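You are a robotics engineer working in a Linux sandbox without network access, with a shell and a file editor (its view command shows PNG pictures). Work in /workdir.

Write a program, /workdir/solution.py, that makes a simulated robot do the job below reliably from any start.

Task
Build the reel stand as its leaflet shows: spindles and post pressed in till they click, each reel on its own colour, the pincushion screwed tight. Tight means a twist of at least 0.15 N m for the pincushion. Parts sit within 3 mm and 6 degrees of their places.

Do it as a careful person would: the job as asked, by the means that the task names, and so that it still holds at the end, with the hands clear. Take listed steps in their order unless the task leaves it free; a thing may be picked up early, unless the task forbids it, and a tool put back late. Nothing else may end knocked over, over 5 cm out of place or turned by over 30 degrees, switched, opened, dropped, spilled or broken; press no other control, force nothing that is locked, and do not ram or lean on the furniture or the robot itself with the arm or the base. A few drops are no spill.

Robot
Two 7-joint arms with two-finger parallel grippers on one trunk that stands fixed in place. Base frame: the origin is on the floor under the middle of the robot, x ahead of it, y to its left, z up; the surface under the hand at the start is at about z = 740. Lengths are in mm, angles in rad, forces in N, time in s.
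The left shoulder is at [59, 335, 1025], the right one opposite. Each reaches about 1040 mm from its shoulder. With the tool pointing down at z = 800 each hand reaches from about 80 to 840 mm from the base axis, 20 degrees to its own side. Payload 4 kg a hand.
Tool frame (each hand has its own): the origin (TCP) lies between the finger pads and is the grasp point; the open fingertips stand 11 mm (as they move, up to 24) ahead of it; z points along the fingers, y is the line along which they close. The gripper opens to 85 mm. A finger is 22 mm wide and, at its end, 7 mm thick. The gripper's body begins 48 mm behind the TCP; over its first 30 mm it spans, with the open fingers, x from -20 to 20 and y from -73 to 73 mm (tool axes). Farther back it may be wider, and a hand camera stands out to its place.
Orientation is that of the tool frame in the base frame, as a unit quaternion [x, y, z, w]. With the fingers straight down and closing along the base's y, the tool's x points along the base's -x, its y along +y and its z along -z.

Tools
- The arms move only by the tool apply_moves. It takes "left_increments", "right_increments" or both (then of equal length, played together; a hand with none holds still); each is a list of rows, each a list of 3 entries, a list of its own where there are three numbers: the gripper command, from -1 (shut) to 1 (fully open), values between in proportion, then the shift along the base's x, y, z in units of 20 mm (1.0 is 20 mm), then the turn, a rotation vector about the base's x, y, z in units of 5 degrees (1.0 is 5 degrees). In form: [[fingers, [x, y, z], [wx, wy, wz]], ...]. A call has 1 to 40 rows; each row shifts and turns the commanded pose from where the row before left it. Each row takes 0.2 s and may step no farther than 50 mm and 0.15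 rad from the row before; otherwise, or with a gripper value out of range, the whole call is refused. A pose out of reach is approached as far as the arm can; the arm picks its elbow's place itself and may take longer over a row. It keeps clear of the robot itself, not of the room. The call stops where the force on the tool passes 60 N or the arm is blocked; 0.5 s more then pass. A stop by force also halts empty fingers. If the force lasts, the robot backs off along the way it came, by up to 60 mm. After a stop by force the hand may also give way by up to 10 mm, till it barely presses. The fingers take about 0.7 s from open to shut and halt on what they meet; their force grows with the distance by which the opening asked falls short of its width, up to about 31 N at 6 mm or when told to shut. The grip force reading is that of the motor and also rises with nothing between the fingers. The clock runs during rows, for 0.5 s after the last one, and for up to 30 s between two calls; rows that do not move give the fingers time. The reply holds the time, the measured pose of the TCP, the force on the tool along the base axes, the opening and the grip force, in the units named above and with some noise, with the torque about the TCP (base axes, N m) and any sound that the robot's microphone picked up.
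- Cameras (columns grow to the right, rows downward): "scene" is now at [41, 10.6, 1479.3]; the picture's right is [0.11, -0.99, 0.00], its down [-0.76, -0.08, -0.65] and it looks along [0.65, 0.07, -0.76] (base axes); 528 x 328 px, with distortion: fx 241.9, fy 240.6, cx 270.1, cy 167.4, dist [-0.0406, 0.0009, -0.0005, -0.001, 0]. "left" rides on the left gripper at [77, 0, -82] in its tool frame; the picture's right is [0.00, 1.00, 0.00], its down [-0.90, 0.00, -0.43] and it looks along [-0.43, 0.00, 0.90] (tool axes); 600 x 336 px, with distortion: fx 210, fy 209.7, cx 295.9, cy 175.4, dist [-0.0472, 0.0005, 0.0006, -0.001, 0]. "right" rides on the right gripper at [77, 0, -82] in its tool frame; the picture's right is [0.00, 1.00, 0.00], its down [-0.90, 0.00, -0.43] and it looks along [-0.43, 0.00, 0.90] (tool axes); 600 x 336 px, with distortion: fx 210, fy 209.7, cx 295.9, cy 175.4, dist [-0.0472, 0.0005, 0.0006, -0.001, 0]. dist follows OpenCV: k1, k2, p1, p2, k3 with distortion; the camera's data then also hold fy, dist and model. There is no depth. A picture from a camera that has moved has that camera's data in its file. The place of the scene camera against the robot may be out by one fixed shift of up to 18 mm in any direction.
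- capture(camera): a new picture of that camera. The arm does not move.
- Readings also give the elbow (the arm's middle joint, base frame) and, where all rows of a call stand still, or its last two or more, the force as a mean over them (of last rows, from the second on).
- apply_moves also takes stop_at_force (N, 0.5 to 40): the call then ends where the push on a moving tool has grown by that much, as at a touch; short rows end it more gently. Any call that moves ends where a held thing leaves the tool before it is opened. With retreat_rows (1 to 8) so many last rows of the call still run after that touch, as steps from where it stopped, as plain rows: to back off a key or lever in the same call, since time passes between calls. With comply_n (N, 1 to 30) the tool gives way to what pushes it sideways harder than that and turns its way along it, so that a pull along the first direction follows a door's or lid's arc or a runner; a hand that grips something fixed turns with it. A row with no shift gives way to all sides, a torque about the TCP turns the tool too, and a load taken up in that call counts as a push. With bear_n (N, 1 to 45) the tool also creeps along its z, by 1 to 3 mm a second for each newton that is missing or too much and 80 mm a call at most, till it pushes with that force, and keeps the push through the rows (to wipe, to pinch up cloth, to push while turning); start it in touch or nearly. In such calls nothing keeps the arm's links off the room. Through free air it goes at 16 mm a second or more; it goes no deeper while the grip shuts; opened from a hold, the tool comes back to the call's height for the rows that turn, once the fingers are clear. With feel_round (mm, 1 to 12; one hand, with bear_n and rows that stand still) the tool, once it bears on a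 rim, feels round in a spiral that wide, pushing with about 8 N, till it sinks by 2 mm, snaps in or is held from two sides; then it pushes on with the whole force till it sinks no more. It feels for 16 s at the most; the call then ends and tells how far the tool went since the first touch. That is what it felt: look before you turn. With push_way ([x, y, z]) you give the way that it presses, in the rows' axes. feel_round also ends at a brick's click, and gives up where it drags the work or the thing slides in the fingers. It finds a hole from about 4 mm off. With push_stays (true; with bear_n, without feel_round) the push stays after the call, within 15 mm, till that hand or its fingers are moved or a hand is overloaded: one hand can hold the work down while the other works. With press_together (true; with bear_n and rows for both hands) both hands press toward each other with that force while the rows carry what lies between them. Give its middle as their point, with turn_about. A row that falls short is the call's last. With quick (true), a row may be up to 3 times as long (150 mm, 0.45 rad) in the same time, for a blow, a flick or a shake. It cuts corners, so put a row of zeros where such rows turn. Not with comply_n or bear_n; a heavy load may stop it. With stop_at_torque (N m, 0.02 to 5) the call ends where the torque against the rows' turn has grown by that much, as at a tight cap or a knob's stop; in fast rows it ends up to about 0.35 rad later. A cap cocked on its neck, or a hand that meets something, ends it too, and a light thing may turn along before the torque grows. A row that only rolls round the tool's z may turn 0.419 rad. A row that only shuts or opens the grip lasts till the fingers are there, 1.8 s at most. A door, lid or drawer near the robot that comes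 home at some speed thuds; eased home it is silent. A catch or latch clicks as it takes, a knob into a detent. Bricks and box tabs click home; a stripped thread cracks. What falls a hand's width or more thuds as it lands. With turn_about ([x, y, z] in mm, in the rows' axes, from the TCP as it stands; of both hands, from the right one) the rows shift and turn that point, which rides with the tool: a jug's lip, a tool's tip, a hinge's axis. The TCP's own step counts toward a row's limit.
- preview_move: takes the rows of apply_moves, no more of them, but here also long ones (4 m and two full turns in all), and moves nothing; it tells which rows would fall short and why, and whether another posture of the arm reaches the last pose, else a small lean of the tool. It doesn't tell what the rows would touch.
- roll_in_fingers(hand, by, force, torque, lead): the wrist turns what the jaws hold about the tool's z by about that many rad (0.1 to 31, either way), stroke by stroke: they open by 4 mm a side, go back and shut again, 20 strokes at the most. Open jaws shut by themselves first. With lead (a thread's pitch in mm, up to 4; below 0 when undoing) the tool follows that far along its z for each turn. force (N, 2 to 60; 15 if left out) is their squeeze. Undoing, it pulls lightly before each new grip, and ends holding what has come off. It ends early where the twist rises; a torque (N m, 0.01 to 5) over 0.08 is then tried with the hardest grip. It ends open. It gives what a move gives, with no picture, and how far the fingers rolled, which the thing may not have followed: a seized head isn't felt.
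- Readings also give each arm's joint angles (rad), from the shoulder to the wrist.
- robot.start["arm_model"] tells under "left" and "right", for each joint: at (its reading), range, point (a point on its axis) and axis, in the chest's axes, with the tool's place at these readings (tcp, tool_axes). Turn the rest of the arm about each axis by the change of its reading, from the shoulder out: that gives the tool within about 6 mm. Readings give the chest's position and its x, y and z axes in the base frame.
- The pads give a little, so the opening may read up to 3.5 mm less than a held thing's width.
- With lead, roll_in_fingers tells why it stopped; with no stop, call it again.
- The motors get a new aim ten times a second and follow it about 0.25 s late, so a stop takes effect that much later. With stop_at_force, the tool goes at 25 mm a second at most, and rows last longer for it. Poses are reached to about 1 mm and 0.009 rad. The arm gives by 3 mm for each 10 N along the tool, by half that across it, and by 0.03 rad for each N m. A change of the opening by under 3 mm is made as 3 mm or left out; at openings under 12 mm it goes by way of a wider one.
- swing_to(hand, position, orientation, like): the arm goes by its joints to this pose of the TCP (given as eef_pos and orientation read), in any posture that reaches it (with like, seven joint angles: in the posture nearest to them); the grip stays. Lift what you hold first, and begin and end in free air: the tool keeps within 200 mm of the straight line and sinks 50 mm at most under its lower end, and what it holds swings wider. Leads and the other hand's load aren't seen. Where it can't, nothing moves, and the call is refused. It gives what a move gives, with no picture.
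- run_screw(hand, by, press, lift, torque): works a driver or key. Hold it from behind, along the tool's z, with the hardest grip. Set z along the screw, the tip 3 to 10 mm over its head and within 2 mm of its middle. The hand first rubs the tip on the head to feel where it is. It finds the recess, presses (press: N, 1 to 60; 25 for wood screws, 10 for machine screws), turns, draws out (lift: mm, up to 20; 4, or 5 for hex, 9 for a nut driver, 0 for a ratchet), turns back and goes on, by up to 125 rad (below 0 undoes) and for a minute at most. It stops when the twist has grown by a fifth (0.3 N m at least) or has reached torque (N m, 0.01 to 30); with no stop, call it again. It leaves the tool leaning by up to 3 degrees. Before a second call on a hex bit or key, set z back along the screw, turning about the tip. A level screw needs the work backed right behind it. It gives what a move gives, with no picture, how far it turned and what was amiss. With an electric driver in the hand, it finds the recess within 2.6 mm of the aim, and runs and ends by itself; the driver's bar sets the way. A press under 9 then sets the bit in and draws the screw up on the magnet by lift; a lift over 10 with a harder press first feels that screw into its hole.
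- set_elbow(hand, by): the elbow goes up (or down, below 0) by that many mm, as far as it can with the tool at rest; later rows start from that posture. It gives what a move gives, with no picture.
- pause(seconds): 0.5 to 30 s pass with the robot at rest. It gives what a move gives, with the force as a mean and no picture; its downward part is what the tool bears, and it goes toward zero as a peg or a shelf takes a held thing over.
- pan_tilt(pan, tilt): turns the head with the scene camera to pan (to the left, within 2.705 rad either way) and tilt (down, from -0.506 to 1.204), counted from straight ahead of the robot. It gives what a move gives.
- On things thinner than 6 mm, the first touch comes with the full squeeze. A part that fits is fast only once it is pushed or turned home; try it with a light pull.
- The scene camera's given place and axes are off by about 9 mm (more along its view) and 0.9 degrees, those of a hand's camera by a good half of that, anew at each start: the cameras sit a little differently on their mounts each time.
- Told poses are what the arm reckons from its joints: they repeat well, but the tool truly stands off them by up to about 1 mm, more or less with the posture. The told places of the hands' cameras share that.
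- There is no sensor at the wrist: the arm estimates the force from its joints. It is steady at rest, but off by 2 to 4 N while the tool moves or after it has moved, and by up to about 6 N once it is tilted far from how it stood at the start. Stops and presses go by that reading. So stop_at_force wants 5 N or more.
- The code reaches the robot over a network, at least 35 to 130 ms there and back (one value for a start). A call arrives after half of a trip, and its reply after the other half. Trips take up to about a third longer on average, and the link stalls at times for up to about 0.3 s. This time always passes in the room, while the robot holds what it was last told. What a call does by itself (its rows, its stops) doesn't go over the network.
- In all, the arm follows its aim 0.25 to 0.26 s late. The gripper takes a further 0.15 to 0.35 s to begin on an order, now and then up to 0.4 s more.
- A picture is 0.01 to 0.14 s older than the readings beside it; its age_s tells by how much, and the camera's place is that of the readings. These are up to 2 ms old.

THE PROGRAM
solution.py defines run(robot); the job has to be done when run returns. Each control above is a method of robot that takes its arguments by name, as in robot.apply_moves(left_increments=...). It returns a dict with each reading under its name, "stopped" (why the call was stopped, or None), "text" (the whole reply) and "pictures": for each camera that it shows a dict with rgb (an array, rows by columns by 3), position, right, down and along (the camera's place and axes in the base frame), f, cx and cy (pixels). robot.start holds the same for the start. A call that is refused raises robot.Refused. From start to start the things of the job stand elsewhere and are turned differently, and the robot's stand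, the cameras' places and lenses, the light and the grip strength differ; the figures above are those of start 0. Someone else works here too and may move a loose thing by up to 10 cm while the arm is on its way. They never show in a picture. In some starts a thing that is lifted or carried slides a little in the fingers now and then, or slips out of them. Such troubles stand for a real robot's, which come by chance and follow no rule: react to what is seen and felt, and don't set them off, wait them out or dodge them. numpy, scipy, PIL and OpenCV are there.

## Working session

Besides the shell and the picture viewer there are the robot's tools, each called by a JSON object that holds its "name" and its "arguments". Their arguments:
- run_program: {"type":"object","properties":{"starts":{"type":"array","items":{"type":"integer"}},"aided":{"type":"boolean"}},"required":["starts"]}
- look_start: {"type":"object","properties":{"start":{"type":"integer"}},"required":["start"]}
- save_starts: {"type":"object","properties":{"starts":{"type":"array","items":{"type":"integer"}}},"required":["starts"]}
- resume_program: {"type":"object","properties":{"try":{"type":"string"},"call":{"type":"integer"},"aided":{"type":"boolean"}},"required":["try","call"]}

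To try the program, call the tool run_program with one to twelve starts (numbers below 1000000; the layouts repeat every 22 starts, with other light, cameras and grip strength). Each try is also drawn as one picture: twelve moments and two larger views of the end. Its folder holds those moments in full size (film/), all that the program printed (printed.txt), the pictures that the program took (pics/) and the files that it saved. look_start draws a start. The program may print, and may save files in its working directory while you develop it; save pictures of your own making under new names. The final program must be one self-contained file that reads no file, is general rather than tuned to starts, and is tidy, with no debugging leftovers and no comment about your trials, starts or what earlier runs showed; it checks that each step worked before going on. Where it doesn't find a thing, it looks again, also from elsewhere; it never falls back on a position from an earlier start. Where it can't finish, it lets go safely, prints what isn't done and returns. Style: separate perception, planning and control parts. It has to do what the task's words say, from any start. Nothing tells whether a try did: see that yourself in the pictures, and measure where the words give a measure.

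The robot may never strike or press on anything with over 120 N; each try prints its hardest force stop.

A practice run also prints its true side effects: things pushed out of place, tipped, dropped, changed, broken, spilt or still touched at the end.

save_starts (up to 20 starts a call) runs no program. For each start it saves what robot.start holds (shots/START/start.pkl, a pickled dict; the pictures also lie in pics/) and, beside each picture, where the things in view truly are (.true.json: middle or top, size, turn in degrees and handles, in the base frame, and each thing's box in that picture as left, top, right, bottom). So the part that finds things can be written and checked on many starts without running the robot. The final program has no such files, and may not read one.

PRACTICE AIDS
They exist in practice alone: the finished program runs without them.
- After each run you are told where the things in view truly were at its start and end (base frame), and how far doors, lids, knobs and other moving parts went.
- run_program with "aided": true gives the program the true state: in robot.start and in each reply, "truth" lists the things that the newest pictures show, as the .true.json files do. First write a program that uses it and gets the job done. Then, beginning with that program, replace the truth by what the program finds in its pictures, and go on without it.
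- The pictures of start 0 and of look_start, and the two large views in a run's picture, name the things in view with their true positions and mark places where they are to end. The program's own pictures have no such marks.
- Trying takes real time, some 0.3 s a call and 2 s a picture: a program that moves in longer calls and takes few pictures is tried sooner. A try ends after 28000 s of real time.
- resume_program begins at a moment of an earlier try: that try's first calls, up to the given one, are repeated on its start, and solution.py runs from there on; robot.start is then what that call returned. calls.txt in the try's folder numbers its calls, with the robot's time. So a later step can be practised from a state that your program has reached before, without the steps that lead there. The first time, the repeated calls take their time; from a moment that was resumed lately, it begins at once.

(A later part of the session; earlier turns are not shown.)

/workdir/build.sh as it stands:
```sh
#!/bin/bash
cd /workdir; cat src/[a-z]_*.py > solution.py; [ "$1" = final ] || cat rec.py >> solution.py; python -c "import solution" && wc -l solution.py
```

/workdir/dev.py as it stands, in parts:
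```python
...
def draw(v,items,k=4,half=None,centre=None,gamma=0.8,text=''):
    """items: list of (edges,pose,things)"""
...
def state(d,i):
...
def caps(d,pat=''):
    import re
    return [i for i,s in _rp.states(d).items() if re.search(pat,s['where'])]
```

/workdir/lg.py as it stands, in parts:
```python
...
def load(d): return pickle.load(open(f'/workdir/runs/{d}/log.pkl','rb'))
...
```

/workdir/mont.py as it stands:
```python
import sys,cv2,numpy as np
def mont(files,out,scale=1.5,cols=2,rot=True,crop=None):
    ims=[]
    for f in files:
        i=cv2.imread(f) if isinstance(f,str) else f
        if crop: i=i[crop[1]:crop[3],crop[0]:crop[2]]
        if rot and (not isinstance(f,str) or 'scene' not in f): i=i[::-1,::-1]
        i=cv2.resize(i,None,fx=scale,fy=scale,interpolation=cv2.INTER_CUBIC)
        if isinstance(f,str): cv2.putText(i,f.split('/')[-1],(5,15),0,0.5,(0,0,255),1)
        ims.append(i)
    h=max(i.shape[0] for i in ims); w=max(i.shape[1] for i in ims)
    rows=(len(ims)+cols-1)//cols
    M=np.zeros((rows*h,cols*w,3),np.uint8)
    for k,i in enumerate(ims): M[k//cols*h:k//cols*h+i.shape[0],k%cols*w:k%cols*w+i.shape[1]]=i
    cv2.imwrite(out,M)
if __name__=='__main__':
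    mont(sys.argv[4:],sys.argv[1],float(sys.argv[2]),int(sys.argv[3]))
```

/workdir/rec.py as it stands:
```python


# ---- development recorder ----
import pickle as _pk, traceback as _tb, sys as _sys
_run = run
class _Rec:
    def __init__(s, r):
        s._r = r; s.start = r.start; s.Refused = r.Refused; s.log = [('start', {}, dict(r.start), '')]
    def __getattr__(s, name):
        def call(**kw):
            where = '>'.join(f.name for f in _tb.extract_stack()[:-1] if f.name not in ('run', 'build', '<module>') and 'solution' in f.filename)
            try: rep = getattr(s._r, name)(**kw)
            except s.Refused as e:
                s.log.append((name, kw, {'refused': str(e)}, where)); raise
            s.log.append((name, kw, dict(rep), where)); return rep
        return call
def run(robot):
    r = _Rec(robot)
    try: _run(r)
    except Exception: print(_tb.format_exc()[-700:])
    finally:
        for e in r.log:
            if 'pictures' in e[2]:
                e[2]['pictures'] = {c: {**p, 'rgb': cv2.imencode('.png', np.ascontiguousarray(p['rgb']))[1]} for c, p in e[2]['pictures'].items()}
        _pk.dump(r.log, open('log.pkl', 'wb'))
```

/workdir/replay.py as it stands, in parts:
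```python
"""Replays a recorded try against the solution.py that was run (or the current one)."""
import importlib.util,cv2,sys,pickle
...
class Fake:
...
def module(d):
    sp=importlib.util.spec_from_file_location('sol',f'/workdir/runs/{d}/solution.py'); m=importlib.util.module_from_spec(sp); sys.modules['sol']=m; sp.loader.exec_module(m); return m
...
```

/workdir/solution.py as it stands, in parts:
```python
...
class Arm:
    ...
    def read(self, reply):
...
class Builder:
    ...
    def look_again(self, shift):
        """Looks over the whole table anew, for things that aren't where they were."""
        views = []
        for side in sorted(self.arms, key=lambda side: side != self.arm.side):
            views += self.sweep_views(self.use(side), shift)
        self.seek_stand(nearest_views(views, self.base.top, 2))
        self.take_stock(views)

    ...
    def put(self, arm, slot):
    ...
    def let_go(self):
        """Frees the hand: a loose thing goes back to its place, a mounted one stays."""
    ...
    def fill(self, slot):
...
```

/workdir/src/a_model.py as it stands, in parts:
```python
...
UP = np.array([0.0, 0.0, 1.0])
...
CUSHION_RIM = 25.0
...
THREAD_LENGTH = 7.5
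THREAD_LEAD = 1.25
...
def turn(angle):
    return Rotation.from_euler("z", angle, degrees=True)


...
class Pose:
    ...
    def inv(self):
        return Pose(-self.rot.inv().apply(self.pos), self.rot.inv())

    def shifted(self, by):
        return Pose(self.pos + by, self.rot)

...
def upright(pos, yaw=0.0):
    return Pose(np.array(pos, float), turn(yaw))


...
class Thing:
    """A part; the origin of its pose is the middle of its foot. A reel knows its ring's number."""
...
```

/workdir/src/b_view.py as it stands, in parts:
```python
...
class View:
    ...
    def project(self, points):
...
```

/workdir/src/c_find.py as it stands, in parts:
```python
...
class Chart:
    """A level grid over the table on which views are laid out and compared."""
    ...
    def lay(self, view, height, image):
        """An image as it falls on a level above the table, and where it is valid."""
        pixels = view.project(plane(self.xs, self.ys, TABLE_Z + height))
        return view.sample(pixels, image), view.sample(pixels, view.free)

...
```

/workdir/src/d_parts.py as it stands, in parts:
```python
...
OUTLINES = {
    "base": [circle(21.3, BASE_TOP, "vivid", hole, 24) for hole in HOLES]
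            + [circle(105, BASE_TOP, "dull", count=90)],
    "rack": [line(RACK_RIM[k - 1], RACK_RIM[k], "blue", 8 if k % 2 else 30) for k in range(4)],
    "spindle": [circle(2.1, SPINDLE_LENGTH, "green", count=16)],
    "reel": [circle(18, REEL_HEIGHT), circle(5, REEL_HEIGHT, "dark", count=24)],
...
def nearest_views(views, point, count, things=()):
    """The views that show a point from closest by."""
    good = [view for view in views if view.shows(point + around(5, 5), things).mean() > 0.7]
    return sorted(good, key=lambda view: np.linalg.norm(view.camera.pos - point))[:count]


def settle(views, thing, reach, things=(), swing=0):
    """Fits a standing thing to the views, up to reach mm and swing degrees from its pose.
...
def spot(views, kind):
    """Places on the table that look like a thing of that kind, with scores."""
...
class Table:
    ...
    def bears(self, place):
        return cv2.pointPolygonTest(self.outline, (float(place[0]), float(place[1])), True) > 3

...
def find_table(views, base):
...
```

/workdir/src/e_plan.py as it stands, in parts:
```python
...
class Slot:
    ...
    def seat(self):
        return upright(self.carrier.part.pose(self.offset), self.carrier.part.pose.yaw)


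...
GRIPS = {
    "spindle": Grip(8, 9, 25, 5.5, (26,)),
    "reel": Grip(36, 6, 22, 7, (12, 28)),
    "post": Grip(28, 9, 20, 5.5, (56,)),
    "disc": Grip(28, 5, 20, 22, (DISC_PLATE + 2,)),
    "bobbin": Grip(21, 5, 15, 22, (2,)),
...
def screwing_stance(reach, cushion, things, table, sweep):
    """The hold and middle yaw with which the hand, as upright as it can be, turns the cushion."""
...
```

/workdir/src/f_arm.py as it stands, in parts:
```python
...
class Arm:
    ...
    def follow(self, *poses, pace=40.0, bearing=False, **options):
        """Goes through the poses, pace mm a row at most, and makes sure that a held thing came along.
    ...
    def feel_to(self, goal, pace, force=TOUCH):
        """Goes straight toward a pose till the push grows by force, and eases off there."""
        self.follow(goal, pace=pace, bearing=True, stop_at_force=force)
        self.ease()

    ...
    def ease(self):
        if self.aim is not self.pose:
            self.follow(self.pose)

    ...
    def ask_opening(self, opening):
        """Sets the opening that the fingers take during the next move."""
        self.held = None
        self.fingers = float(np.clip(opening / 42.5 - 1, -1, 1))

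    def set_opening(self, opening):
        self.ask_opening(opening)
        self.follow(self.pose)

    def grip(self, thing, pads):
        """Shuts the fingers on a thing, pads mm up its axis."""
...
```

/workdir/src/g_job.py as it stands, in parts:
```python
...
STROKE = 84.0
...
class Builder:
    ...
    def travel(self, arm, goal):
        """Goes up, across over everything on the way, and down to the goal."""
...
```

```bash
cd /workdir; python lg.py 021_start8 52 74 | cut -c1-150; cat > tt.py <<'E'
import lg,sys,numpy as np
np.set_printoptions(precision=2,suppress=True,linewidth=200)
for d in sys.argv[1:]:
    L=lg.load(d); T=[]
    for i,(n,kw,r,w) in enumerate(L):
        if w.endswith('tighten>follow'):
            s='right' if 'right_increments' in kw else 'left'
            if len(kw[s+'_increments'])<5: T.append(r[s+'_torque'][2])
    T=np.array(T+[np.nan]*(-len(T)%12)).reshape(-1,12)
    print(d,len(T),'median',np.median(T[:22],0),'sd',T[:22].std(0).mean().round(3)); print(T[0]-np.median(T[:22],0)); print(T[24:]-np.median(T[:22],0))
E
python tt.py 021_start0 021_start6 021_start7; (python replay.py 021_start1 021_start8 021_start0 & python replay.py 021_start9 021_start6 021_start7; wait)
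```

```text
52 capture left take>confirm>look
53 t91 l 1  p643.8,356.6,798.0 y2 F-0.7,-0.7,-0.4 w26.5   take>move
54 t92 l 1  p644.0,356.5,799.1 y2 F-0.5,-0.1,0.8 w8.0   take>grip>set_opening
55 t94 l 3  p643.3,357.0,824.9 y2 F-0.7,-0.4,0.1 w7.6   take>rise>move
56 t95 l 3  p643.0,357.3,899.0 y2 F-1.0,0.6,0.3 w7.6   put>start_on_seat>aim>travel>rise>move
57 t97 l 9  p751.7,42.2,898.2 y-23 F-1.4,0.7,-0.8 w7.6   put>start_on_seat>aim>travel>move
58 t98 l 3  p750.6,44.1,834.2 y-23 F-1.2,-0.4,0.8 w7.6   put>start_on_seat>aim>travel>move
59 capture left put>start_on_seat>aim>look
60 t100 l 2  p764.1,37.0,822.2 y-23 F-0.3,0.1,0.6 w7.6   put>start_on_seat>move
61 t103 l 14 [6.0] p764.9,37.0,809.1 y-23 F0.4,-1.1,0.3 w7.6 STOP snap put>start_on_seat>feel_to
62 t107 l 16  p765.0,36.9,809.1 y-22 F-0.1,0.6,4.3 w7.6   put>start_on_seat>wiggle
63 t108 l 1  p764.1,37.7,808.9 y-22 F0.1,-0.3,-1.0 w7.6   put>start_on_seat>wiggle>ease
64 t109 l 5 [6.0] p764.1,37.6,808.9 y-22 F-1.6,2.1,1.1 w7.6 STOP  put>start_on_seat>feel_to
65 t113 l 16  p764.5,37.2,808.9 y-23 F-3.1,3.2,5.1 w7.6   put>start_on_seat>wiggle
66 t114 l 1  p764.4,37.2,808.9 y-23 F-0.8,2.7,0.7 w7.6   put>start_on_seat>wiggle>ease
67 t115 l 5 [6.0] p764.4,37.2,808.9 y-23 F-0.4,1.4,0.6 w7.6 STOP  put>start_on_seat>feel_to
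68 t116 l 2  p764.0,36.4,823.7 y-23 F-0.1,-0.2,-4.3 w7.6   put>start_on_seat>rise>move
69 t118 l 3  p763.9,36.3,901.4 y-23 F-0.3,0.3,-4.3 w7.6   put>start_on_seat>aim>travel>rise>move
70 t120 l 1  p749.6,42.4,898.4 y-22 F-0.6,0.4,-4.9 w7.6   put>start_on_seat>aim>travel>move
71 t121 l 3  p749.4,43.2,833.7 y-23 F-0.7,-0.3,-4.5 w7.6   put>start_on_seat>aim>travel>move
72 capture left put>start_on_seat>aim>look
73 t122 l 3  p749.2,44.4,899.3 y-23 F-0.3,-0.6,-5.0 w7.6   put>start_on_seat>aim>base_views>look_from>travel>rise>move
021_start0 33 median [0.01 0.08 0.04 0.06 0.08 0.08 0.06 0.1  0.05 0.04 0.03 0.04] sd 0.084
[-0.14 -0.2  -0.08 -0.03 -0.04 -0.18 -0.19 -0.15 -0.06 -0.12 -0.16 -0.15]
[[-0.06  0.    0.01  0.05  0.09 -0.08  0.13  0.04 -0.07  0.12  0.09 -0.07]
 [-0.21 -0.03  0.1   0.09  0.06  0.08  0.02 -0.06  0.15  0.12  0.18  0.11]
 [-0.06 -0.06 -0.02  0.12  0.11  0.03  0.01 -0.01 -0.03 -0.03  0.02 -0.12]
 [ 0.03  0.08 -0.02  0.03  0.03  0.    0.04  0.11  0.14  0.02  0.07  0.  ]
 [-0.09 -0.07 -0.02 -0.08 -0.06  0.    0.05 -0.12 -0.01  0.05  0.05  0.07]
 [ 0.14  0.07  0.24  0.09  0.11  0.01 -0.01  0.02 -0.06  0.07  0.19  0.18]
 [ 0.01 -0.01  0.04  0.   -0.09  0.02 -0.07 -0.21 -0.07 -0.09 -0.05 -0.15]
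 [ 0.09 -0.02 -0.   -0.04 -0.04  0.08  0.01 -0.15 -0.03 -0.01  0.17  0.36]
 [ 0.39   nan   nan   nan   nan   nan   nan   nan   nan   nan   nan   nan]]
021_start6 27 median [0.18 0.21 0.23 0.25 0.19 0.27 0.29 0.26 0.27 0.26 0.22 0.23] sd 0.09
[-0.05 -0.11 -0.08 -0.15 -0.02 -0.13 -0.21 -0.16 -0.26 -0.25 -0.09 -0.23]
[[ 0.07 -0.22  0.05  0.04  0.22 -0.06 -0.05 -0.07 -0.09  0.09  0.09 -0.07]
 [-0.2  -0.11 -0.02  0.19 -0.02 -0.02 -0.02  0.02  0.03  0.19  0.   -0.04]
 [-0.1   0.06 -0.02 -0.19  0.12  0.06  0.47  0.53   nan   nan   nan   nan]]
021_start7 28 median [0.04 0.03 0.04 0.04 0.06 0.06 0.06 0.08 0.03 0.04 0.04 0.06] sd 0.074
[ 0.01  0.08 -0.04 -0.1  -0.1   0.01 -0.09 -0.07 -0.03 -0.07 -0.06 -0.12]
[[-0.08  0.03  0.01 -0.11 -0.04  0.02 -0.12 -0.06  0.08 -0.03  0.02  0.05]
 [-0.19 -0.02 -0.09  0.06 -0.04 -0.09 -0.15 -0.05 -0.01  0.03  0.02 -0.07]
 [ 0.02  0.07 -0.03 -0.07 -0.03  0.04 -0.04  0.05  0.12 -0.01  0.01 -0.04]
 [-0.09 -0.11 -0.02  0.1   0.19  0.45  0.61   nan   nan   nan   nan   nan]]
replayed only 439 441
021_start1 108
replayed only 92 100
021_start8 23
replayed only 885 889
021_start0 86
replayed only 425 428
021_start9 108
replayed only 786 790
021_start6 86
replayed only 827 832
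021_start7 86EXC the bobbin couldn't be fitted
EXC the bobbin couldn't be fitted
EXC the left arm was stopped: stopped in row 1 (left hand): the arm was blocked (hand on something outside); the commanded pose is now the measured one
```

```bash
cd /workdir && cat > resume.py <<'E'
"""resume.py RUN CALL [extra.py]: writes a solution.py that goes on from that call with the current sources."""
import sys,pickle,os,io,contextlib,base64,subprocess
from replay import *
d,n=sys.argv[1],int(sys.argv[2]); f=f'/workdir/runs/{d}/snap{n}.pkl'
if not os.path.exists(f):
    m=module(d); fake=Fake(load(d),n+1); b=m.Builder(fake)
    with contextlib.redirect_stdout(io.StringIO()):
        try: b.build()
        except End: pass
    assert fake.i==n+1,fake.i
    b.robot=None
    for a in b.arms.values(): a.robot=None
    pickle.dump(b,open(f,'wb'))
subprocess.run('./build.sh final',shell=True)
stub=f'''
import pickle as _p, io as _io, base64 as _b
class _U(_p.Unpickler):
    def find_class(s,m,n): return globals()[n] if m=='sol' else super().find_class(m,n)
_B=Builder
def _make(robot):
    b=_U(_io.BytesIO(_b.b64decode({base64.b64encode(open(f,'rb').read())!r}))).load()
    b.robot=robot
    for a in b.arms.values(): a.robot=robot
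    def build():
        todo=[s for s in b.slots if not s.home]
        if b.arm.held and not todo[0].part:
            try: b.put(b.arm,todo[0])
            except Trouble as t: print(t); b.let_go(); b.look_again(0)
        for s in todo[:_N]: b.fill(s)
    b.build=build
    return b
_N=99
_run0=run
def run(robot):
    global Builder
    globals()['_Builder']=Builder; Builder=_make
    try: _run0(robot)
    finally: Builder=_B
'''
extra=open(sys.argv[3]).read() if len(sys.argv)>3 else ''
open('solution.py','a').write(stub+extra+open('rec.py').read())
E
python lg.py 021_start0 1 2000 'sits|tighten' | grep -n -m3 -B1 tighten | cut -c1-120; python lg.py 021_start7 1 2000 'sits|tighten' | grep -m3 -B1 tighten | cut -c1-120; python lg.py 021_start0 590 622 | cut -c1-100
```

```text
19-398 capture right put>sits>look
20:399 t596 r 8  p710.4,-1.1,969.2 y69 F-3.3,-1.6,3.2 w53.9   tighten>travel>move
21:400 t597 r 1  p710.2,-3.8,960.2 y69 F-2.0,-1.5,2.7 w53.9   tighten>travel>move
22:401 t599 r 9 [6.0] p710.3,-2.8,917.5 y69 F-1.0,-0.7,4.0 w53.9   tighten>feel_to
409 capture right put>sits>look
410 t624 r 8  p702.2,-13.3,967.4 y69 F-0.9,0.8,2.2 w54.1   tighten>travel>move
411 t625 r 1  p703.1,-13.3,959.3 y69 F-1.0,1.2,1.2 w54.1   tighten>travel>move
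412 t627 r 9 [6.0] p702.9,-13.5,915.2 y69 F-0.1,0.4,2.3 w54.1   tighten>feel_to
590 t798 r 1  p704.8,3.6,914.7 y7 F-2.9,-3.1,3.9 w44.4   tighten
591 t799 r 1  p704.8,4.9,914.8 y-0 F-3.8,-1.6,5.0 w44.4   tighten
592 t800 r 1  p704.9,5.9,914.5 y-7 F-4.9,-1.5,4.2 w44.4   tighten
593 t800 r 1  p705.3,6.8,914.7 y-14 F-4.0,-1.7,3.3 w44.4   tighten
594 t802 r 1  p705.1,7.6,914.5 y-14 F-1.8,-2.1,0.8 w54.2   tighten>set_opening
595 t805 r 12  p709.8,-2.9,914.6 y70 F-1.1,-1.6,0.9 w54.2   tighten
596 t806 r 1  p710.4,-3.5,914.7 y70 F-1.9,-3.9,0.8 w44.8   tighten>grip>set_opening
597 t807 r 1  p709.3,-2.9,914.8 y62 F-1.5,-6.9,4.3 w44.8   tighten
598 t808 r 1  p708.4,-2.3,914.6 y55 F-2.1,-4.5,3.3 w44.8   tighten
599 t809 r 1  p707.6,-1.7,914.8 y48 F-2.6,-3.4,4.2 w44.8   tighten
600 t810 r 1  p706.6,-0.7,914.6 y41 F-1.0,-4.2,4.2 w44.8   tighten
601 t810 r 1  p706.3,-0.1,914.6 y34 F-2.4,-4.0,4.5 w44.8   tighten
602 t811 r 1  p705.6,1.0,914.6 y27 F-2.9,-3.0,4.1 w44.8   tighten
603 t812 r 1  p705.4,1.9,914.6 y20 F-1.7,-2.0,3.9 w44.8   tighten
604 t813 r 1  p704.9,2.9,914.6 y13 F-2.5,-3.1,5.2 w44.8   tighten
605 t813 r 1  p704.9,3.9,914.4 y6 F-2.2,-1.6,4.4 w44.8   tighten
606 t814 r 1  p704.8,4.9,914.6 y-1 F-3.3,-0.7,4.6 w44.8   tighten
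607 t815 r 1  p704.8,6.0,914.7 y-8 F-2.5,-0.5,4.8 w44.8   tighten
608 t816 r 1  p704.9,7.2,914.6 y-15 F-4.2,-0.7,3.0 w44.8   tighten
609 t817 r 1  p703.9,7.7,914.1 y-15 F-2.0,-0.8,0.2 w53.5   tighten>set_opening
610 t820 r 12  p710.3,-2.3,913.6 y69 F-1.1,-1.6,2.8 w53.5   tighten
611 t822 r 1  p710.6,-2.5,914.6 y69 F-0.5,-2.7,1.5 w44.4   tighten>grip>set_opening
612 t822 r 1  p710.1,-2.0,914.6 y62 F-0.4,-1.8,4.8 w44.4   tighten
613 t823 r 1  p709.3,-1.4,914.6 y55 F-1.9,-1.9,6.2 w44.4   tighten
614 t824 r 1  p708.4,-1.1,914.5 y48 F0.4,-0.7,4.8 w44.4   tighten
615 t825 r 1  p707.9,-0.2,914.6 y41 F-1.4,-1.6,4.6 w44.4   tighten
616 t826 r 1  p707.3,0.6,914.6 y34 F-1.7,0.2,4.9 w44.4   tighten
617 t826 r 1  p706.9,1.2,914.6 y27 F-1.4,-0.1,5.3 w44.4   tighten
618 t827 r 1  p706.4,2.0,914.5 y20 F-0.4,1.0,5.6 w44.4   tighten
619 t828 r 1  p706.2,2.9,914.5 y13 F0.4,-0.3,5.6 w44.4   tighten
620 t829 r 1  p705.9,3.9,914.4 y6 F0.4,0.4,3.5 w44.4   tighten
621 t830 r 1  p706.0,4.8,914.4 y-1 F1.9,0.1,3.3 w44.4   tightenTraceback (most recent call last):
  File "/workdir/lg.py", line 21, in <module>
    if re.search(pat,s): print(s)
                         ~~~~~^^^
BrokenPipeError: [Errno 32] Broken pipe
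Traceback (most recent call last):
  File "/workdir/lg.py", line 21, in <module>
    if re.search(pat,s): print(s)
                         ~~~~~^^^
BrokenPipeError: [Errno 32] Broken pipe
```

```bash
cd /workdir && cat > x1.py <<'E'
PUSH=9
def _tighten(self, slot):
    arm, part = self.arm, slot.part
    hold, yaw = screwing_stance(arm.reach, part, self.things, self.table, STROKE / 2)
    tools = [upright(slot.seat.pos, yaw + STROKE * way) * hold.inv() for way in np.linspace(0.5, -0.5, 7)]
    arm.ask_opening(GRIPS["cushion"].opening)
    self.travel(arm, tools[0].shifted(50 * UP))
    arm.feel_to(tools[0].shifted(THREAD_LENGTH * UP), 5)
    y0=None
    for k,left in enumerate(np.arange(THREAD_LENGTH, -3, -THREAD_LEAD * STROKE / 360).clip(0)):
        arm.grip(part, CUSHION_RIM / 2)
        arm.follow(tools[0].shifted((left - PUSH) * UP), pace=5, bearing=True)
        T,F=[],[]
        for step, tool in enumerate(tools[1:]):
            arm.follow(tool.shifted((left - PUSH) * UP), bearing=True)
            r=self.robot.log[-1][2]; T.append(arm.twist); F.append(turn(-arm.pose.yaw).apply(r[arm.side+'_ft_force']))
        b=[t for t in self.robot.capture(camera=arm.side)['truth'] if 'base' in t['name']][0]
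        if k%4==0 or k>24: print(k,b['centre'][:2],b['yaw'],np.round(T,2),np.mean(F,0).round(0),round(arm.pose.pos[2],1),r.get('heard',''))
        arm.ease()
        arm.set_opening(GRIPS["cushion"].opening)
        if np.mean(T[-2:])>0.5: return True
        arm.follow(*(tool.shifted(left * UP) for tool in tools[-2::-1]))
    return True
_B.tighten=_tighten
E
python resume.py 021_start7 408 x1.py; python lg.py 021_start7 406 410 | cut -c1-100
```

```text
1616 solution.py
406 t618 r 1  p699.7,-9.7,917.6 y12 F-0.2,1.7,-4.7 w44.4   put>start_on_seat>catch_thread>is_held_do
407 t620 r 1  p699.8,-9.6,917.8 y12 F-0.4,0.6,-0.4 w54.1   put>set_opening
408 t621 r 5  p699.6,-10.3,988.4 y12 F-0.4,2.1,-0.2 w54.1   put>rise>move
409 capture right put>sits>look
```

{"name": "resume_program", "arguments": {"try": "021_start7", "call": 408, "aided": true}}

```text
start 7: the program ran to its end; ended at 621 s after 0 calls; force stops 0; side effects: none; picture: runs/022_start7/film.png
truly, at the start (base frame, mm): reel stand base middle [704.0, -12.0, 758.0], turned -91.0 degrees; red cotton reel middle [646.0, 138.0, 763.0], turned -85.0 degrees; orange cotton reel middle [799.0, 275.0, 763.0], turned -157.0 degrees; yellow cotton reel middle [563.0, 125.0, 763.0], turned 89.0 degrees; green cotton reel middle [658.0, 281.0, 763.0], turned 21.0 degrees; blue cotton reel middle [626.0, 208.0, 763.0], turned 10.0 degrees; purple cotton reel middle [777.0, 179.0, 763.0], turned 37.0 degrees; bobbin disc middle [606.0, -230.0, 752.0], turned -114.0 degrees; bobbin middle [814.0, -370.0, 746.0], turned -97.0 degrees; bobbin middle [564.0, 43.0, 746.0], turned -126.0 degrees; bobbin middle [729.0, -309.0, 746.0], turned -153.0 degrees; bobbin middle [643.0, -391.0,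 746.0], turned 46.0 degrees; spindle middle [572.0, 368.0, 783.0], turned -91.0 degrees; spindle middle [612.0, 368.0, 783.0], turned -91.0 degrees; spindle middle [652.0, 367.0, 783.0], turned -91.0 degrees; spindle middle [692.0, 367.0, 783.0], turned -91.0 degrees
truly, at the end (base frame, mm): reel stand base middle [704.0, -8.0, 758.0], turned -92.0 degrees; red cotton reel middle [639.0, 33.0, 785.0], turned -95.0 degrees; orange cotton reel middle [708.0, 70.0, 785.0], turned -175.0 degrees; yellow cotton reel middle [774.0, 28.0, 785.0], turned 88.0 degrees; green cotton reel middle [770.0, -49.0, 785.0], turned -3.0 degrees; blue cotton reel middle [701.0, -86.0, 785.0], turned -14.0 degrees; purple cotton reel middle [636.0, -44.0, 785.0], turned 16.0 degrees; bobbin disc middle [704.0, -8.0, 869.0], turned -93.0 degrees; bobbin middle [666.0, -6.0, 871.0], turned -69.0 degrees; bobbin middle [742.0, -10.0, 871.0], turned -114.0 degrees; bobbin middle [702.0, -46.0, 871.0], turned -103.0 degrees; bobbin middle [706.0, 29.0, 871.0], turned 118.0 degrees; spindle middle [773.0, 29.0, 786.0], turned -135.0 degrees; spindle middle [771.0, -49.0, 786.0], turned -124.0 degrees; spindle middle [707.0, 70.0, 786.0], turned -117.0 degrees; spindle middle [702.0, -86.0, 786.0], turned -128.0 degrees
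AAAgQJR0lGJomUr/////aPlohSmBlH2UKGiIaoACAABoKGgqKYGUfZQoaC1oEmgVSwCFlGgXh5RSlChLAUsDhZRoH4lDGGxKv7bYy4RAEr0Xf2AWG8BsCv5zzfCKQJR0lGJoNGg3KYGUaBJoFUsAhZRoF4eUUpQoSwFLAUsEhpRoH4lDIAAAAAAAAAAAAAAAAAAAAABgi2D3BxzmP2AlUB49Iuc/lHSUYoiGlGJ1YmiZSv////91Ymj6iHViaOspgZR9lChoiIwHY3VzaGlvbpRo72pIAgAAaPJoEmgVSwCFlGgXh5RSlChLAUsDhZRoH4lDGAAAAAAAAAAAAAAAAAAAAAAzMzMzM5NdQJR0lGJomUr/////aPlohSmBlH2UKGiIaukCAABoKGgqKYGUfZQoaC1oEmgVSwCFlGgXh5RSlChLAUsDhZRoH4lDGJW2gFaCAYZAtulyK7OpIsDMcGTaM6eLQJR0lGJoNGg3KYGUaBJoFUsAhZRoF4eUUpQoSwFLAUsEhpRoH4lDIAAAAAAAAAAAAAAAAAAAAAAEmgXAfh7mP2R37wLiH+c/lHSUYoiGlGJ1YmiZSv////91Ymj6iXViZXViLg=='))).load()
_pickle.UnpicklingError: NEWOBJ class argument must be a type, not function
```

```bash
cd /workdir && sed -i "s/def find_class(s,m,n): return globals()\[n\] if/def find_class(s,m,n): return (_B if n=='Builder' else globals()[n]) if/" resume.py && sed -i 's/print(_tb.format_exc()\[-700:\])/print("\\n".join(l[:150] for l in _tb.format_exc().splitlines()[-7:]))/' rec.py && python resume.py 021_start7 408 x1.py
```

```text
1616 solution.py
```

{"name": "resume_program", "arguments": {"try": "021_start7", "call": 408, "aided": true}}

```text
start 7: the program ran to its end; ended at 992 s after 317 calls; force stops 0; side effects: none; picture: runs/023_start7/film.png
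truly, at the start (base frame, mm): reel stand base middle [704.0, -12.0, 758.0], turned -91.0 degrees; red cotton reel middle [646.0, 138.0, 763.0], turned -85.0 degrees; orange cotton reel middle [799.0, 275.0, 763.0], turned -157.0 degrees; yellow cotton reel middle [563.0, 125.0, 763.0], turned 89.0 degrees; green cotton reel middle [658.0, 281.0, 763.0], turned 21.0 degrees; blue cotton reel middle [626.0, 208.0, 763.0], turned 10.0 degrees; purple cotton reel middle [777.0, 179.0, 763.0], turned 37.0 degrees; bobbin disc middle [606.0, -230.0, 752.0], turned -114.0 degrees; bobbin middle [814.0, -370.0, 746.0], turned -97.0 degrees; bobbin middle [564.0, 43.0, 746.0], turned -126.0 degrees; bobbin middle [729.0, -309.0, 746.0], turned -153.0 degrees; bobbin middle [643.0, -391.0, 746.0], turned 46.0 degrees; spindle middle [572.0, 368.0, 783.0], turned -91.0 degrees; spindle middle [612.0, 368.0, 783.0], turned -91.0 degrees; spindle middle [652.0, 367.0, 783.0], turned -91.0 degrees; spindle middle [692.0, 367.0, 783.0], turned -91.0 degrees
truly, at the end (base frame, mm): reel stand base middle [705.0, -8.0, 758.0], turned -92.0 degrees; red cotton reel middle [640.0, 33.0, 785.0], turned -95.0 degrees; orange cotton reel middle [709.0, 70.0, 785.0], turned -175.0 degrees; yellow cotton reel middle [775.0, 28.0, 785.0], turned 88.0 degrees; green cotton reel middle [771.0, -49.0, 785.0], turned -3.0 degrees; blue cotton reel middle [702.0, -85.0, 785.0], turned -14.0 degrees; purple cotton reel middle [637.0, -44.0, 785.0], turned 16.0 degrees; bobbin disc middle [705.0, -8.0, 869.0], turned -93.0 degrees; bobbin middle [668.0, -5.0, 871.0], turned -69.0 degrees; bobbin middle [703.0, -45.0, 871.0], turned -103.0 degrees; bobbin middle [708.0, 30.0, 871.0],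 turned 118.0 degrees; spindle middle [774.0, 29.0, 786.0], turned -135.0 degrees; spindle middle [772.0, -49.0, 786.0], turned -124.0 degrees; spindle middle [708.0, 70.0, 786.0], turned -117.0 degrees; spindle middle [703.0, -86.0, 786.0], turned -128.0 degrees; spindle middle [639.0, 33.0, 786.0], turned -122.0 degrees
0 [704.0, -8.0] -92.0 [0.04 0.09 0.03 0.13 0.14 0.03] [-6. -0. 11.] 915.6 
4 [705.0, -8.0] -92.0 [ 0.03  0.06  0.08  0.    0.01 -0.02] [-5.  0. 11.] 914.5 
8 [705.0, -8.0] -92.0 [0.13 0.08 0.02 0.21 0.02 0.09] [-3.  0. 10.] 913.6 
12 [705.0, -8.0] -92.0 [-0.06  0.13  0.06  0.04  0.23  0.01] [-5. -1. 11.] 912.5 
16 [705.0, -8.0] -92.0 [ 0.   -0.07  0.06  0.01  0.02  0.11] [-1.  0. 10.] 911.1 
20 [705.0, -8.0] -92.0 [0.07 0.06 0.14 0.01 0.04 0.07] [-2. -0. 12.] 910.0 
24 [705.0, -8.0] -92.0 [0.07 0.13 0.14 0.2  0.11 0.08] [-3. -1. 12.] 909.2 
25 [705.0, -8.0] -92.0 [0.06 0.08 0.33 0.47 0.7  0.54] [-1.  0.  9.] 905.0
```

```bash
cd /workdir && cat > t17.py <<'E'
from dev import *
ims=[]
for d,p in (('021_start1',(692,-382)),('021_start9',(517,-18))):
    S=[state(d,i) for i in caps(d,'survey')]; views=[s.v for s in S]
    last=state(d,caps(d,'confirm')[0]); P=np.array([*p,740.])
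    print(d,[(q[:2],round(sc,2)) for q,sc in spot(views,'bobbin')],last.table.bears(P),last.table.outline[:,0,0].min())
    t=Thing('bobbin',upright(P)); near=nearest_views(views,t.top,3,last.things)
    print(len(near),settle(near,t,4,last.things)[1],[(x.kind,x.pose.pos[:2].round()) for x in last.things if x.kind in('bobbin','post','cushion')])
    for v in nearest_views(views,t.top,4): ims.append(draw(v,[(OUTLINES['bobbin'],t.pose,[])],k=4,half=45,centre=v.project(t.top),text=d))
mont(ims,'v/a.png',1,4,rot=False)
E
python t17.py
```

```text
021_start1 [(array([ 552., -132.]), 0.96), (array([ 692., -380.]), 0.94), (array([ 658., -166.]), 0.93), (array([ 762., -204.]), 0.93), (array([700., -80.]), 0.41)] False 518.0
3 0.9506172839506173 [('cushion', array([ 763., -314.])), ('bobbin', array([ 763., -204.])), ('bobbin', array([ 551., -132.])), ('bobbin', array([ 659., -166.])), ('post', array([ 807., -141.]))]
021_start9 [(array([ 648., -132.]), 0.87), (array([ 718., -350.]), 0.86), (array([ 702., -286.]), 0.86), (array([518., -16.]), 0.48), (array([614.,  46.]), 0.47)] False 518.0
3 0.9753086419753086 [('cushion', array([ 736., -175.])), ('bobbin', array([ 702., -286.])), ('bobbin', array([ 718., -351.])), ('bobbin', array([ 648., -133.])), ('post', array([ 824., -202.]))]
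```

View /workdir/v/a.png

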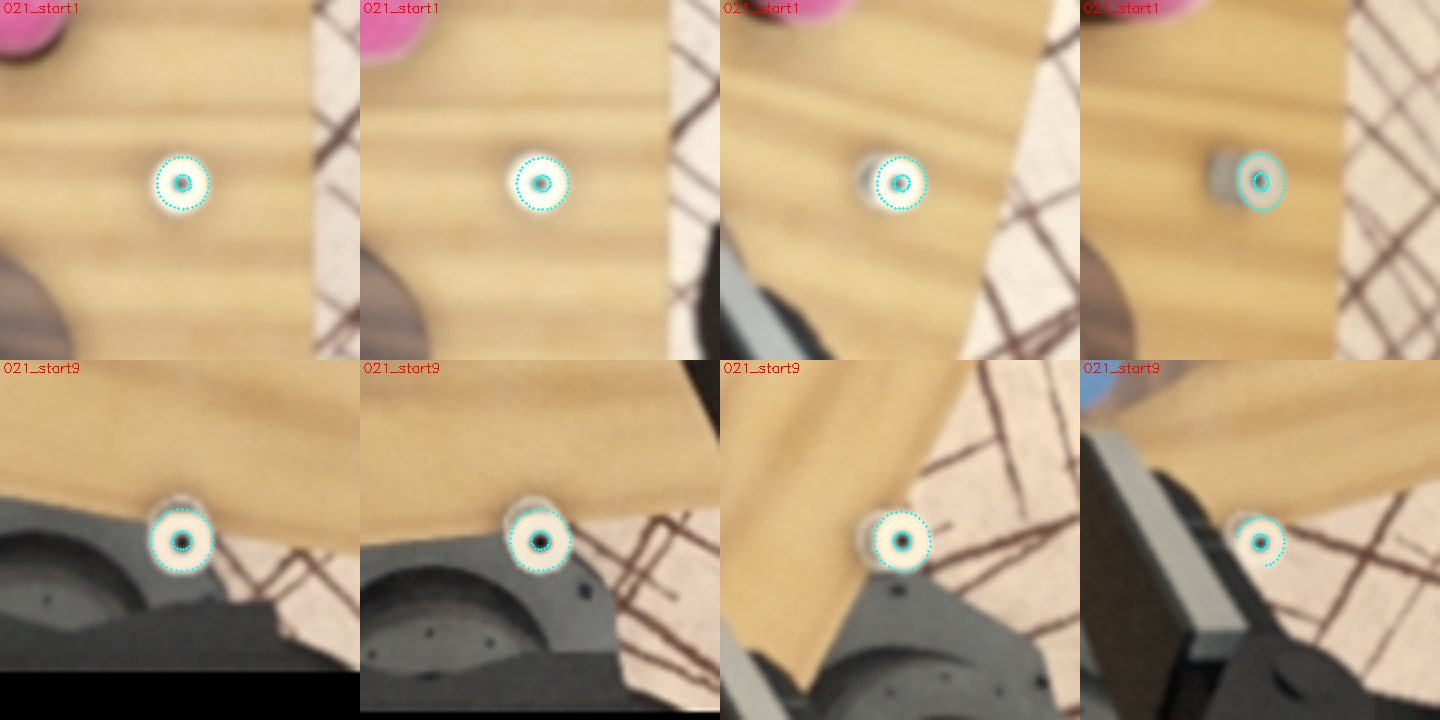

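```bash
cd /workdir && cat > t18.py <<'E'
from dev import *
ims=[]
for d in sys.argv[1:]:
    S=[state(d,i) for i in caps(d,'survey')]; views=[s.v for s in S]
    last=state(d,caps(d,'confirm')[0])
    tb=find_table(views,last.base.pose)
    ch=Chart(3.0); tot=0;n=0
    for v in views:
        rgb,ok=ch.lay(v,0,v.rgb); tot=tot+rgb*ok[...,None]; n=n+ok
    im=(255*np.clip(tot/(n[...,None]+1e-3),0,1))[...,::-1].astype(np.uint8).copy()
    pts=np.stack([(tb.outline[:,0,1]+640)/3,(tb.outline[:,0,0]-440)/3],1).astype(np.int32)
    cv2.polylines(im,[pts],True,(255,0,0)); im=im[::-1,::-1].copy(); cv2.putText(im,d+f' {tb.back}',(3,12),0,0.4,(0,0,255)); ims.append(im)
mont(ims,'v/a.png',1.2,3,rot=False)
E
python t18.py 021_start{0,1,6,7,8,9} 020_start{4,5} 013_start{2,3} 016_start{1,9}
```

```text
(no output)
```

View /workdir/v/a.png

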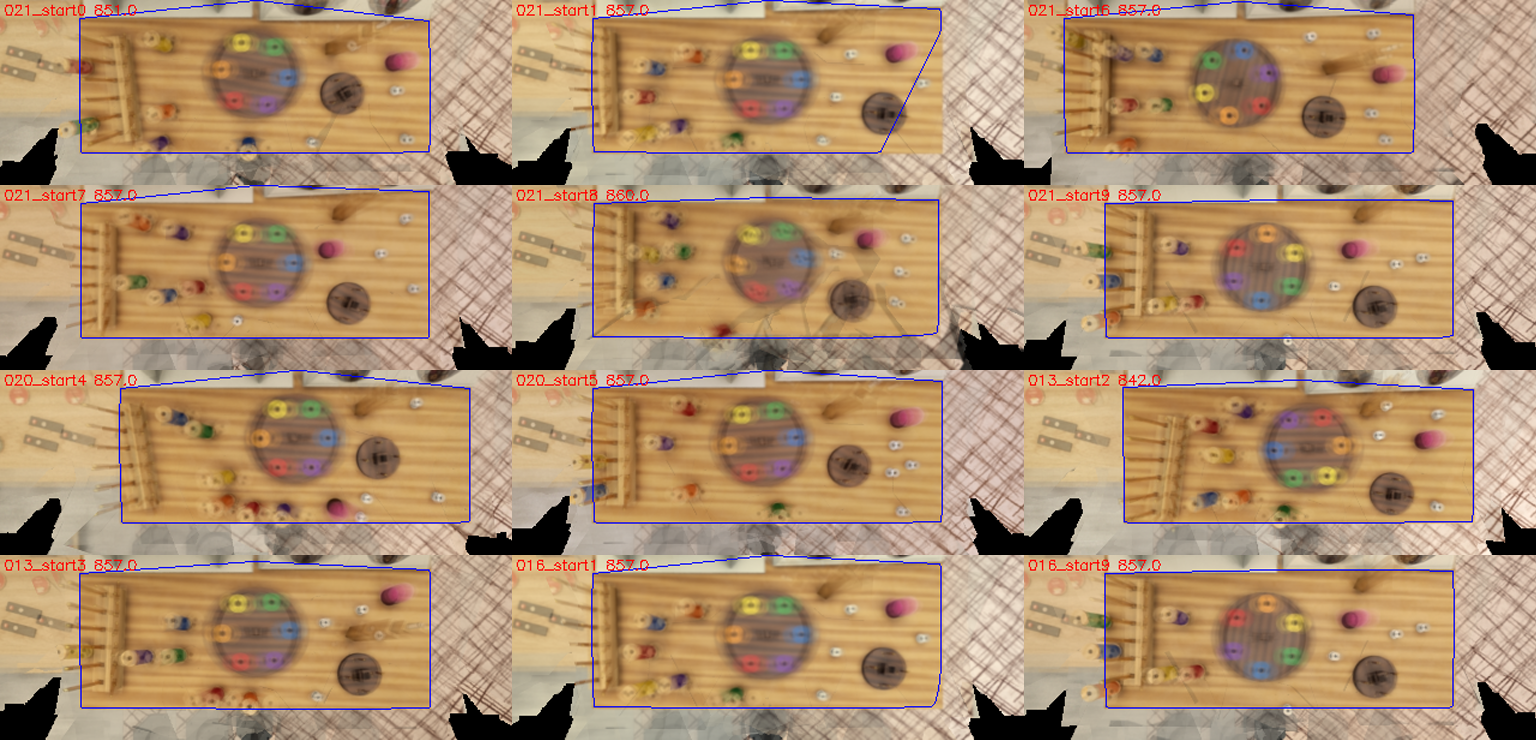

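```bash
cd /workdir && python lg.py 021_start7 40 62 | cut -c1-130; python lg.py 021_start0 266 279 | cut -c1-130; python lg.py 020_start5 66 76 | cut -c1-130
```

```text
40 t75 l 1  p768.3,27.3,822.7 y-24 F-0.4,-0.7,0.7 w8.1   put>start_on_seat>move
41 t76 l 1  p770.6,27.0,823.9 y-24 F-1.1,-1.2,0.5 w8.1   put>start_on_seat>move
42 t79 l 15 [6.0] p769.5,26.8,812.2 y-24 F0.6,-0.1,0.6 w8.1 STOP  put>start_on_seat>feel_to
43 t83 l 16  p769.3,28.0,807.9 y-24 F0.7,2.2,0.5 w8.1   put>start_on_seat>wiggle
44 t85 l 5 [6.0] p769.9,26.3,802.0 y-23 F1.6,2.0,2.4 w8.1   put>start_on_seat>feel_to
45 t87 l 13 [22] p770.7,26.3,801.3 y-24 F-0.8,2.0,4.0 w8.1 STOP  put>feel_down>feel_to
46 t89 l 1  p769.9,26.3,800.2 y-24 F0.5,1.0,1.6 w25.5   put>set_opening
47 t90 l 6  p770.3,26.7,884.8 y-24 F-0.4,0.7,0.2 w25.5   put>rise>move
48 capture left put>sits>look
49 t92 l 1  p770.4,26.8,884.6 y-24 F-0.4,0.6,0.2 w0.0   press_on_top>set_opening
50 t93 l 2  p773.4,25.7,867.3 y-24 F-0.1,0.3,1.1 w0.0   press_on_top>move
51 t99 l 24 [28] p776.1,25.5,849.0 y-23 F-1.9,1.0,4.0 w0.0 STOP  press_on_top>feel_to
52 t104 l 21 [40] p782.8,27.5,847.9 y-23 F-0.1,0.2,0.5 w0.0 STOP  press_on_top>feel_to
53 t106 l 2  p772.9,25.7,867.7 y-23 F0.1,0.1,0.2 w0.0   press_on_top>move
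54 t107 l 1  p772.9,25.7,867.5 y-23 F0.0,0.1,0.2 w60.0   press_on_top>set_opening
55 t108 l 1  p774.0,25.7,874.1 y-23 F-0.2,0.9,1.0 w60.0   press_on_top>rise>move
56 t110 l 1  p773.5,25.5,873.7 y-23 F-0.4,1.6,1.8 w0.0   press_on_top>set_opening
57 t111 l 1  p773.2,26.6,867.6 y-24 F-0.4,0.6,1.8 w0.0   press_on_top>move
58 t116 l 25 [28] p774.0,26.5,847.8 y-24 F-2.5,0.2,3.4 w0.0 STOP snap press_on_top>feel_to
59 t117 l 2  p772.2,25.2,865.9 y-23 F-1.1,-0.5,1.1 w0.0   press_on_top>move
60 t119 l 1  p772.4,25.3,866.3 y-23 F-1.2,-0.4,1.3 w60.0   press_on_top>set_opening
61 t123 l 10  p608.5,367.8,864.6 y3 F-0.4,-1.2,2.1 w26.0   take>travel>move
266 t412 r 15 [6.0] p710.1,2.7,856.4 y-7 F-1.3,-1.3,1.7 w28.0 STOP  put>start_on_seat>feel_to
267 t416 r 16  p710.0,3.5,852.6 y-6 F0.4,-1.5,1.0 w28.0   put>start_on_seat>wiggle
268 t417 r 5 [6.0] p709.8,3.2,846.6 y-7 F0.5,-0.2,0.5 w28.0   put>start_on_seat>feel_to
269 t420 r 14 [22] p711.0,3.6,845.5 y-6 F-0.1,-0.5,1.9 w28.0 STOP  put>feel_down>feel_to
270 t421 r 1  p710.0,3.5,844.4 y-7 F-0.2,0.7,1.9 w45.8   put>set_opening
271 t423 r 8  p709.9,3.3,950.6 y-7 F0.8,-1.1,0.7 w45.8   put>rise>move
272 capture right put>sits>look
273 t425 r 1  p710.0,3.2,950.6 y-7 F0.8,-1.1,0.9 w0.0   press_on_top>set_opening
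274 t426 r 5  p714.0,4.0,933.4 y28 F0.5,-0.9,0.5 w0.0   press_on_top>move
275 t432 r 24 [28] p714.7,3.5,916.3 y27 F-0.4,-3.0,5.4 w0.0 STOP snap press_on_top>feel_to
276 t432 r 2  p713.4,3.6,933.7 y27 F-0.2,-1.1,1.6 w0.0   press_on_top>move
277 t434 r 1  p713.4,3.7,933.4 y27 F0.0,-1.0,1.8 w60.5   press_on_top>set_opening
278 t437 r 6  p659.7,-214.6,931.2 y32 F-0.2,-0.6,2.4 w38.5   take>travel>move
66 t117 l 14 [22] p781.3,61.7,801.0 y-21 F-2.6,0.3,0.0 w8.0 STOP  put>feel_down>feel_to
67 t118 l 1  p780.9,60.9,800.8 y-21 F-1.3,0.2,-1.6 w25.6   put>set_opening
68 t120 l 6  p781.3,61.0,885.1 y-21 F-0.6,0.5,-4.4 w25.6   put>rise>move
69 capture left put>sits>look
70 t121 l 1  p781.5,61.0,884.3 y-21 F-1.3,0.0,-4.2 w0.0   press_on_top>set_opening
71 t122 l 2  p782.6,60.4,867.4 y-21 F0.6,0.8,-1.8 w0.0   press_on_top>move
72 t128 l 24 [28] p784.0,60.5,848.6 y-21 F-0.9,0.6,-0.5 w0.0 STOP snap press_on_top>feel_to
73 t129 l 2  p782.5,61.2,866.8 y-21 F-0.5,-1.1,-2.8 w0.0   press_on_top>move
74 t130 l 1  p782.6,61.4,866.4 y-20 F-1.4,0.0,-2.1 w60.0   press_on_top>set_opening
75 t132 l 8  p672.7,349.7,865.2 y2 F0.5,0.0,-2.7 w26.0   take>travel>move
```

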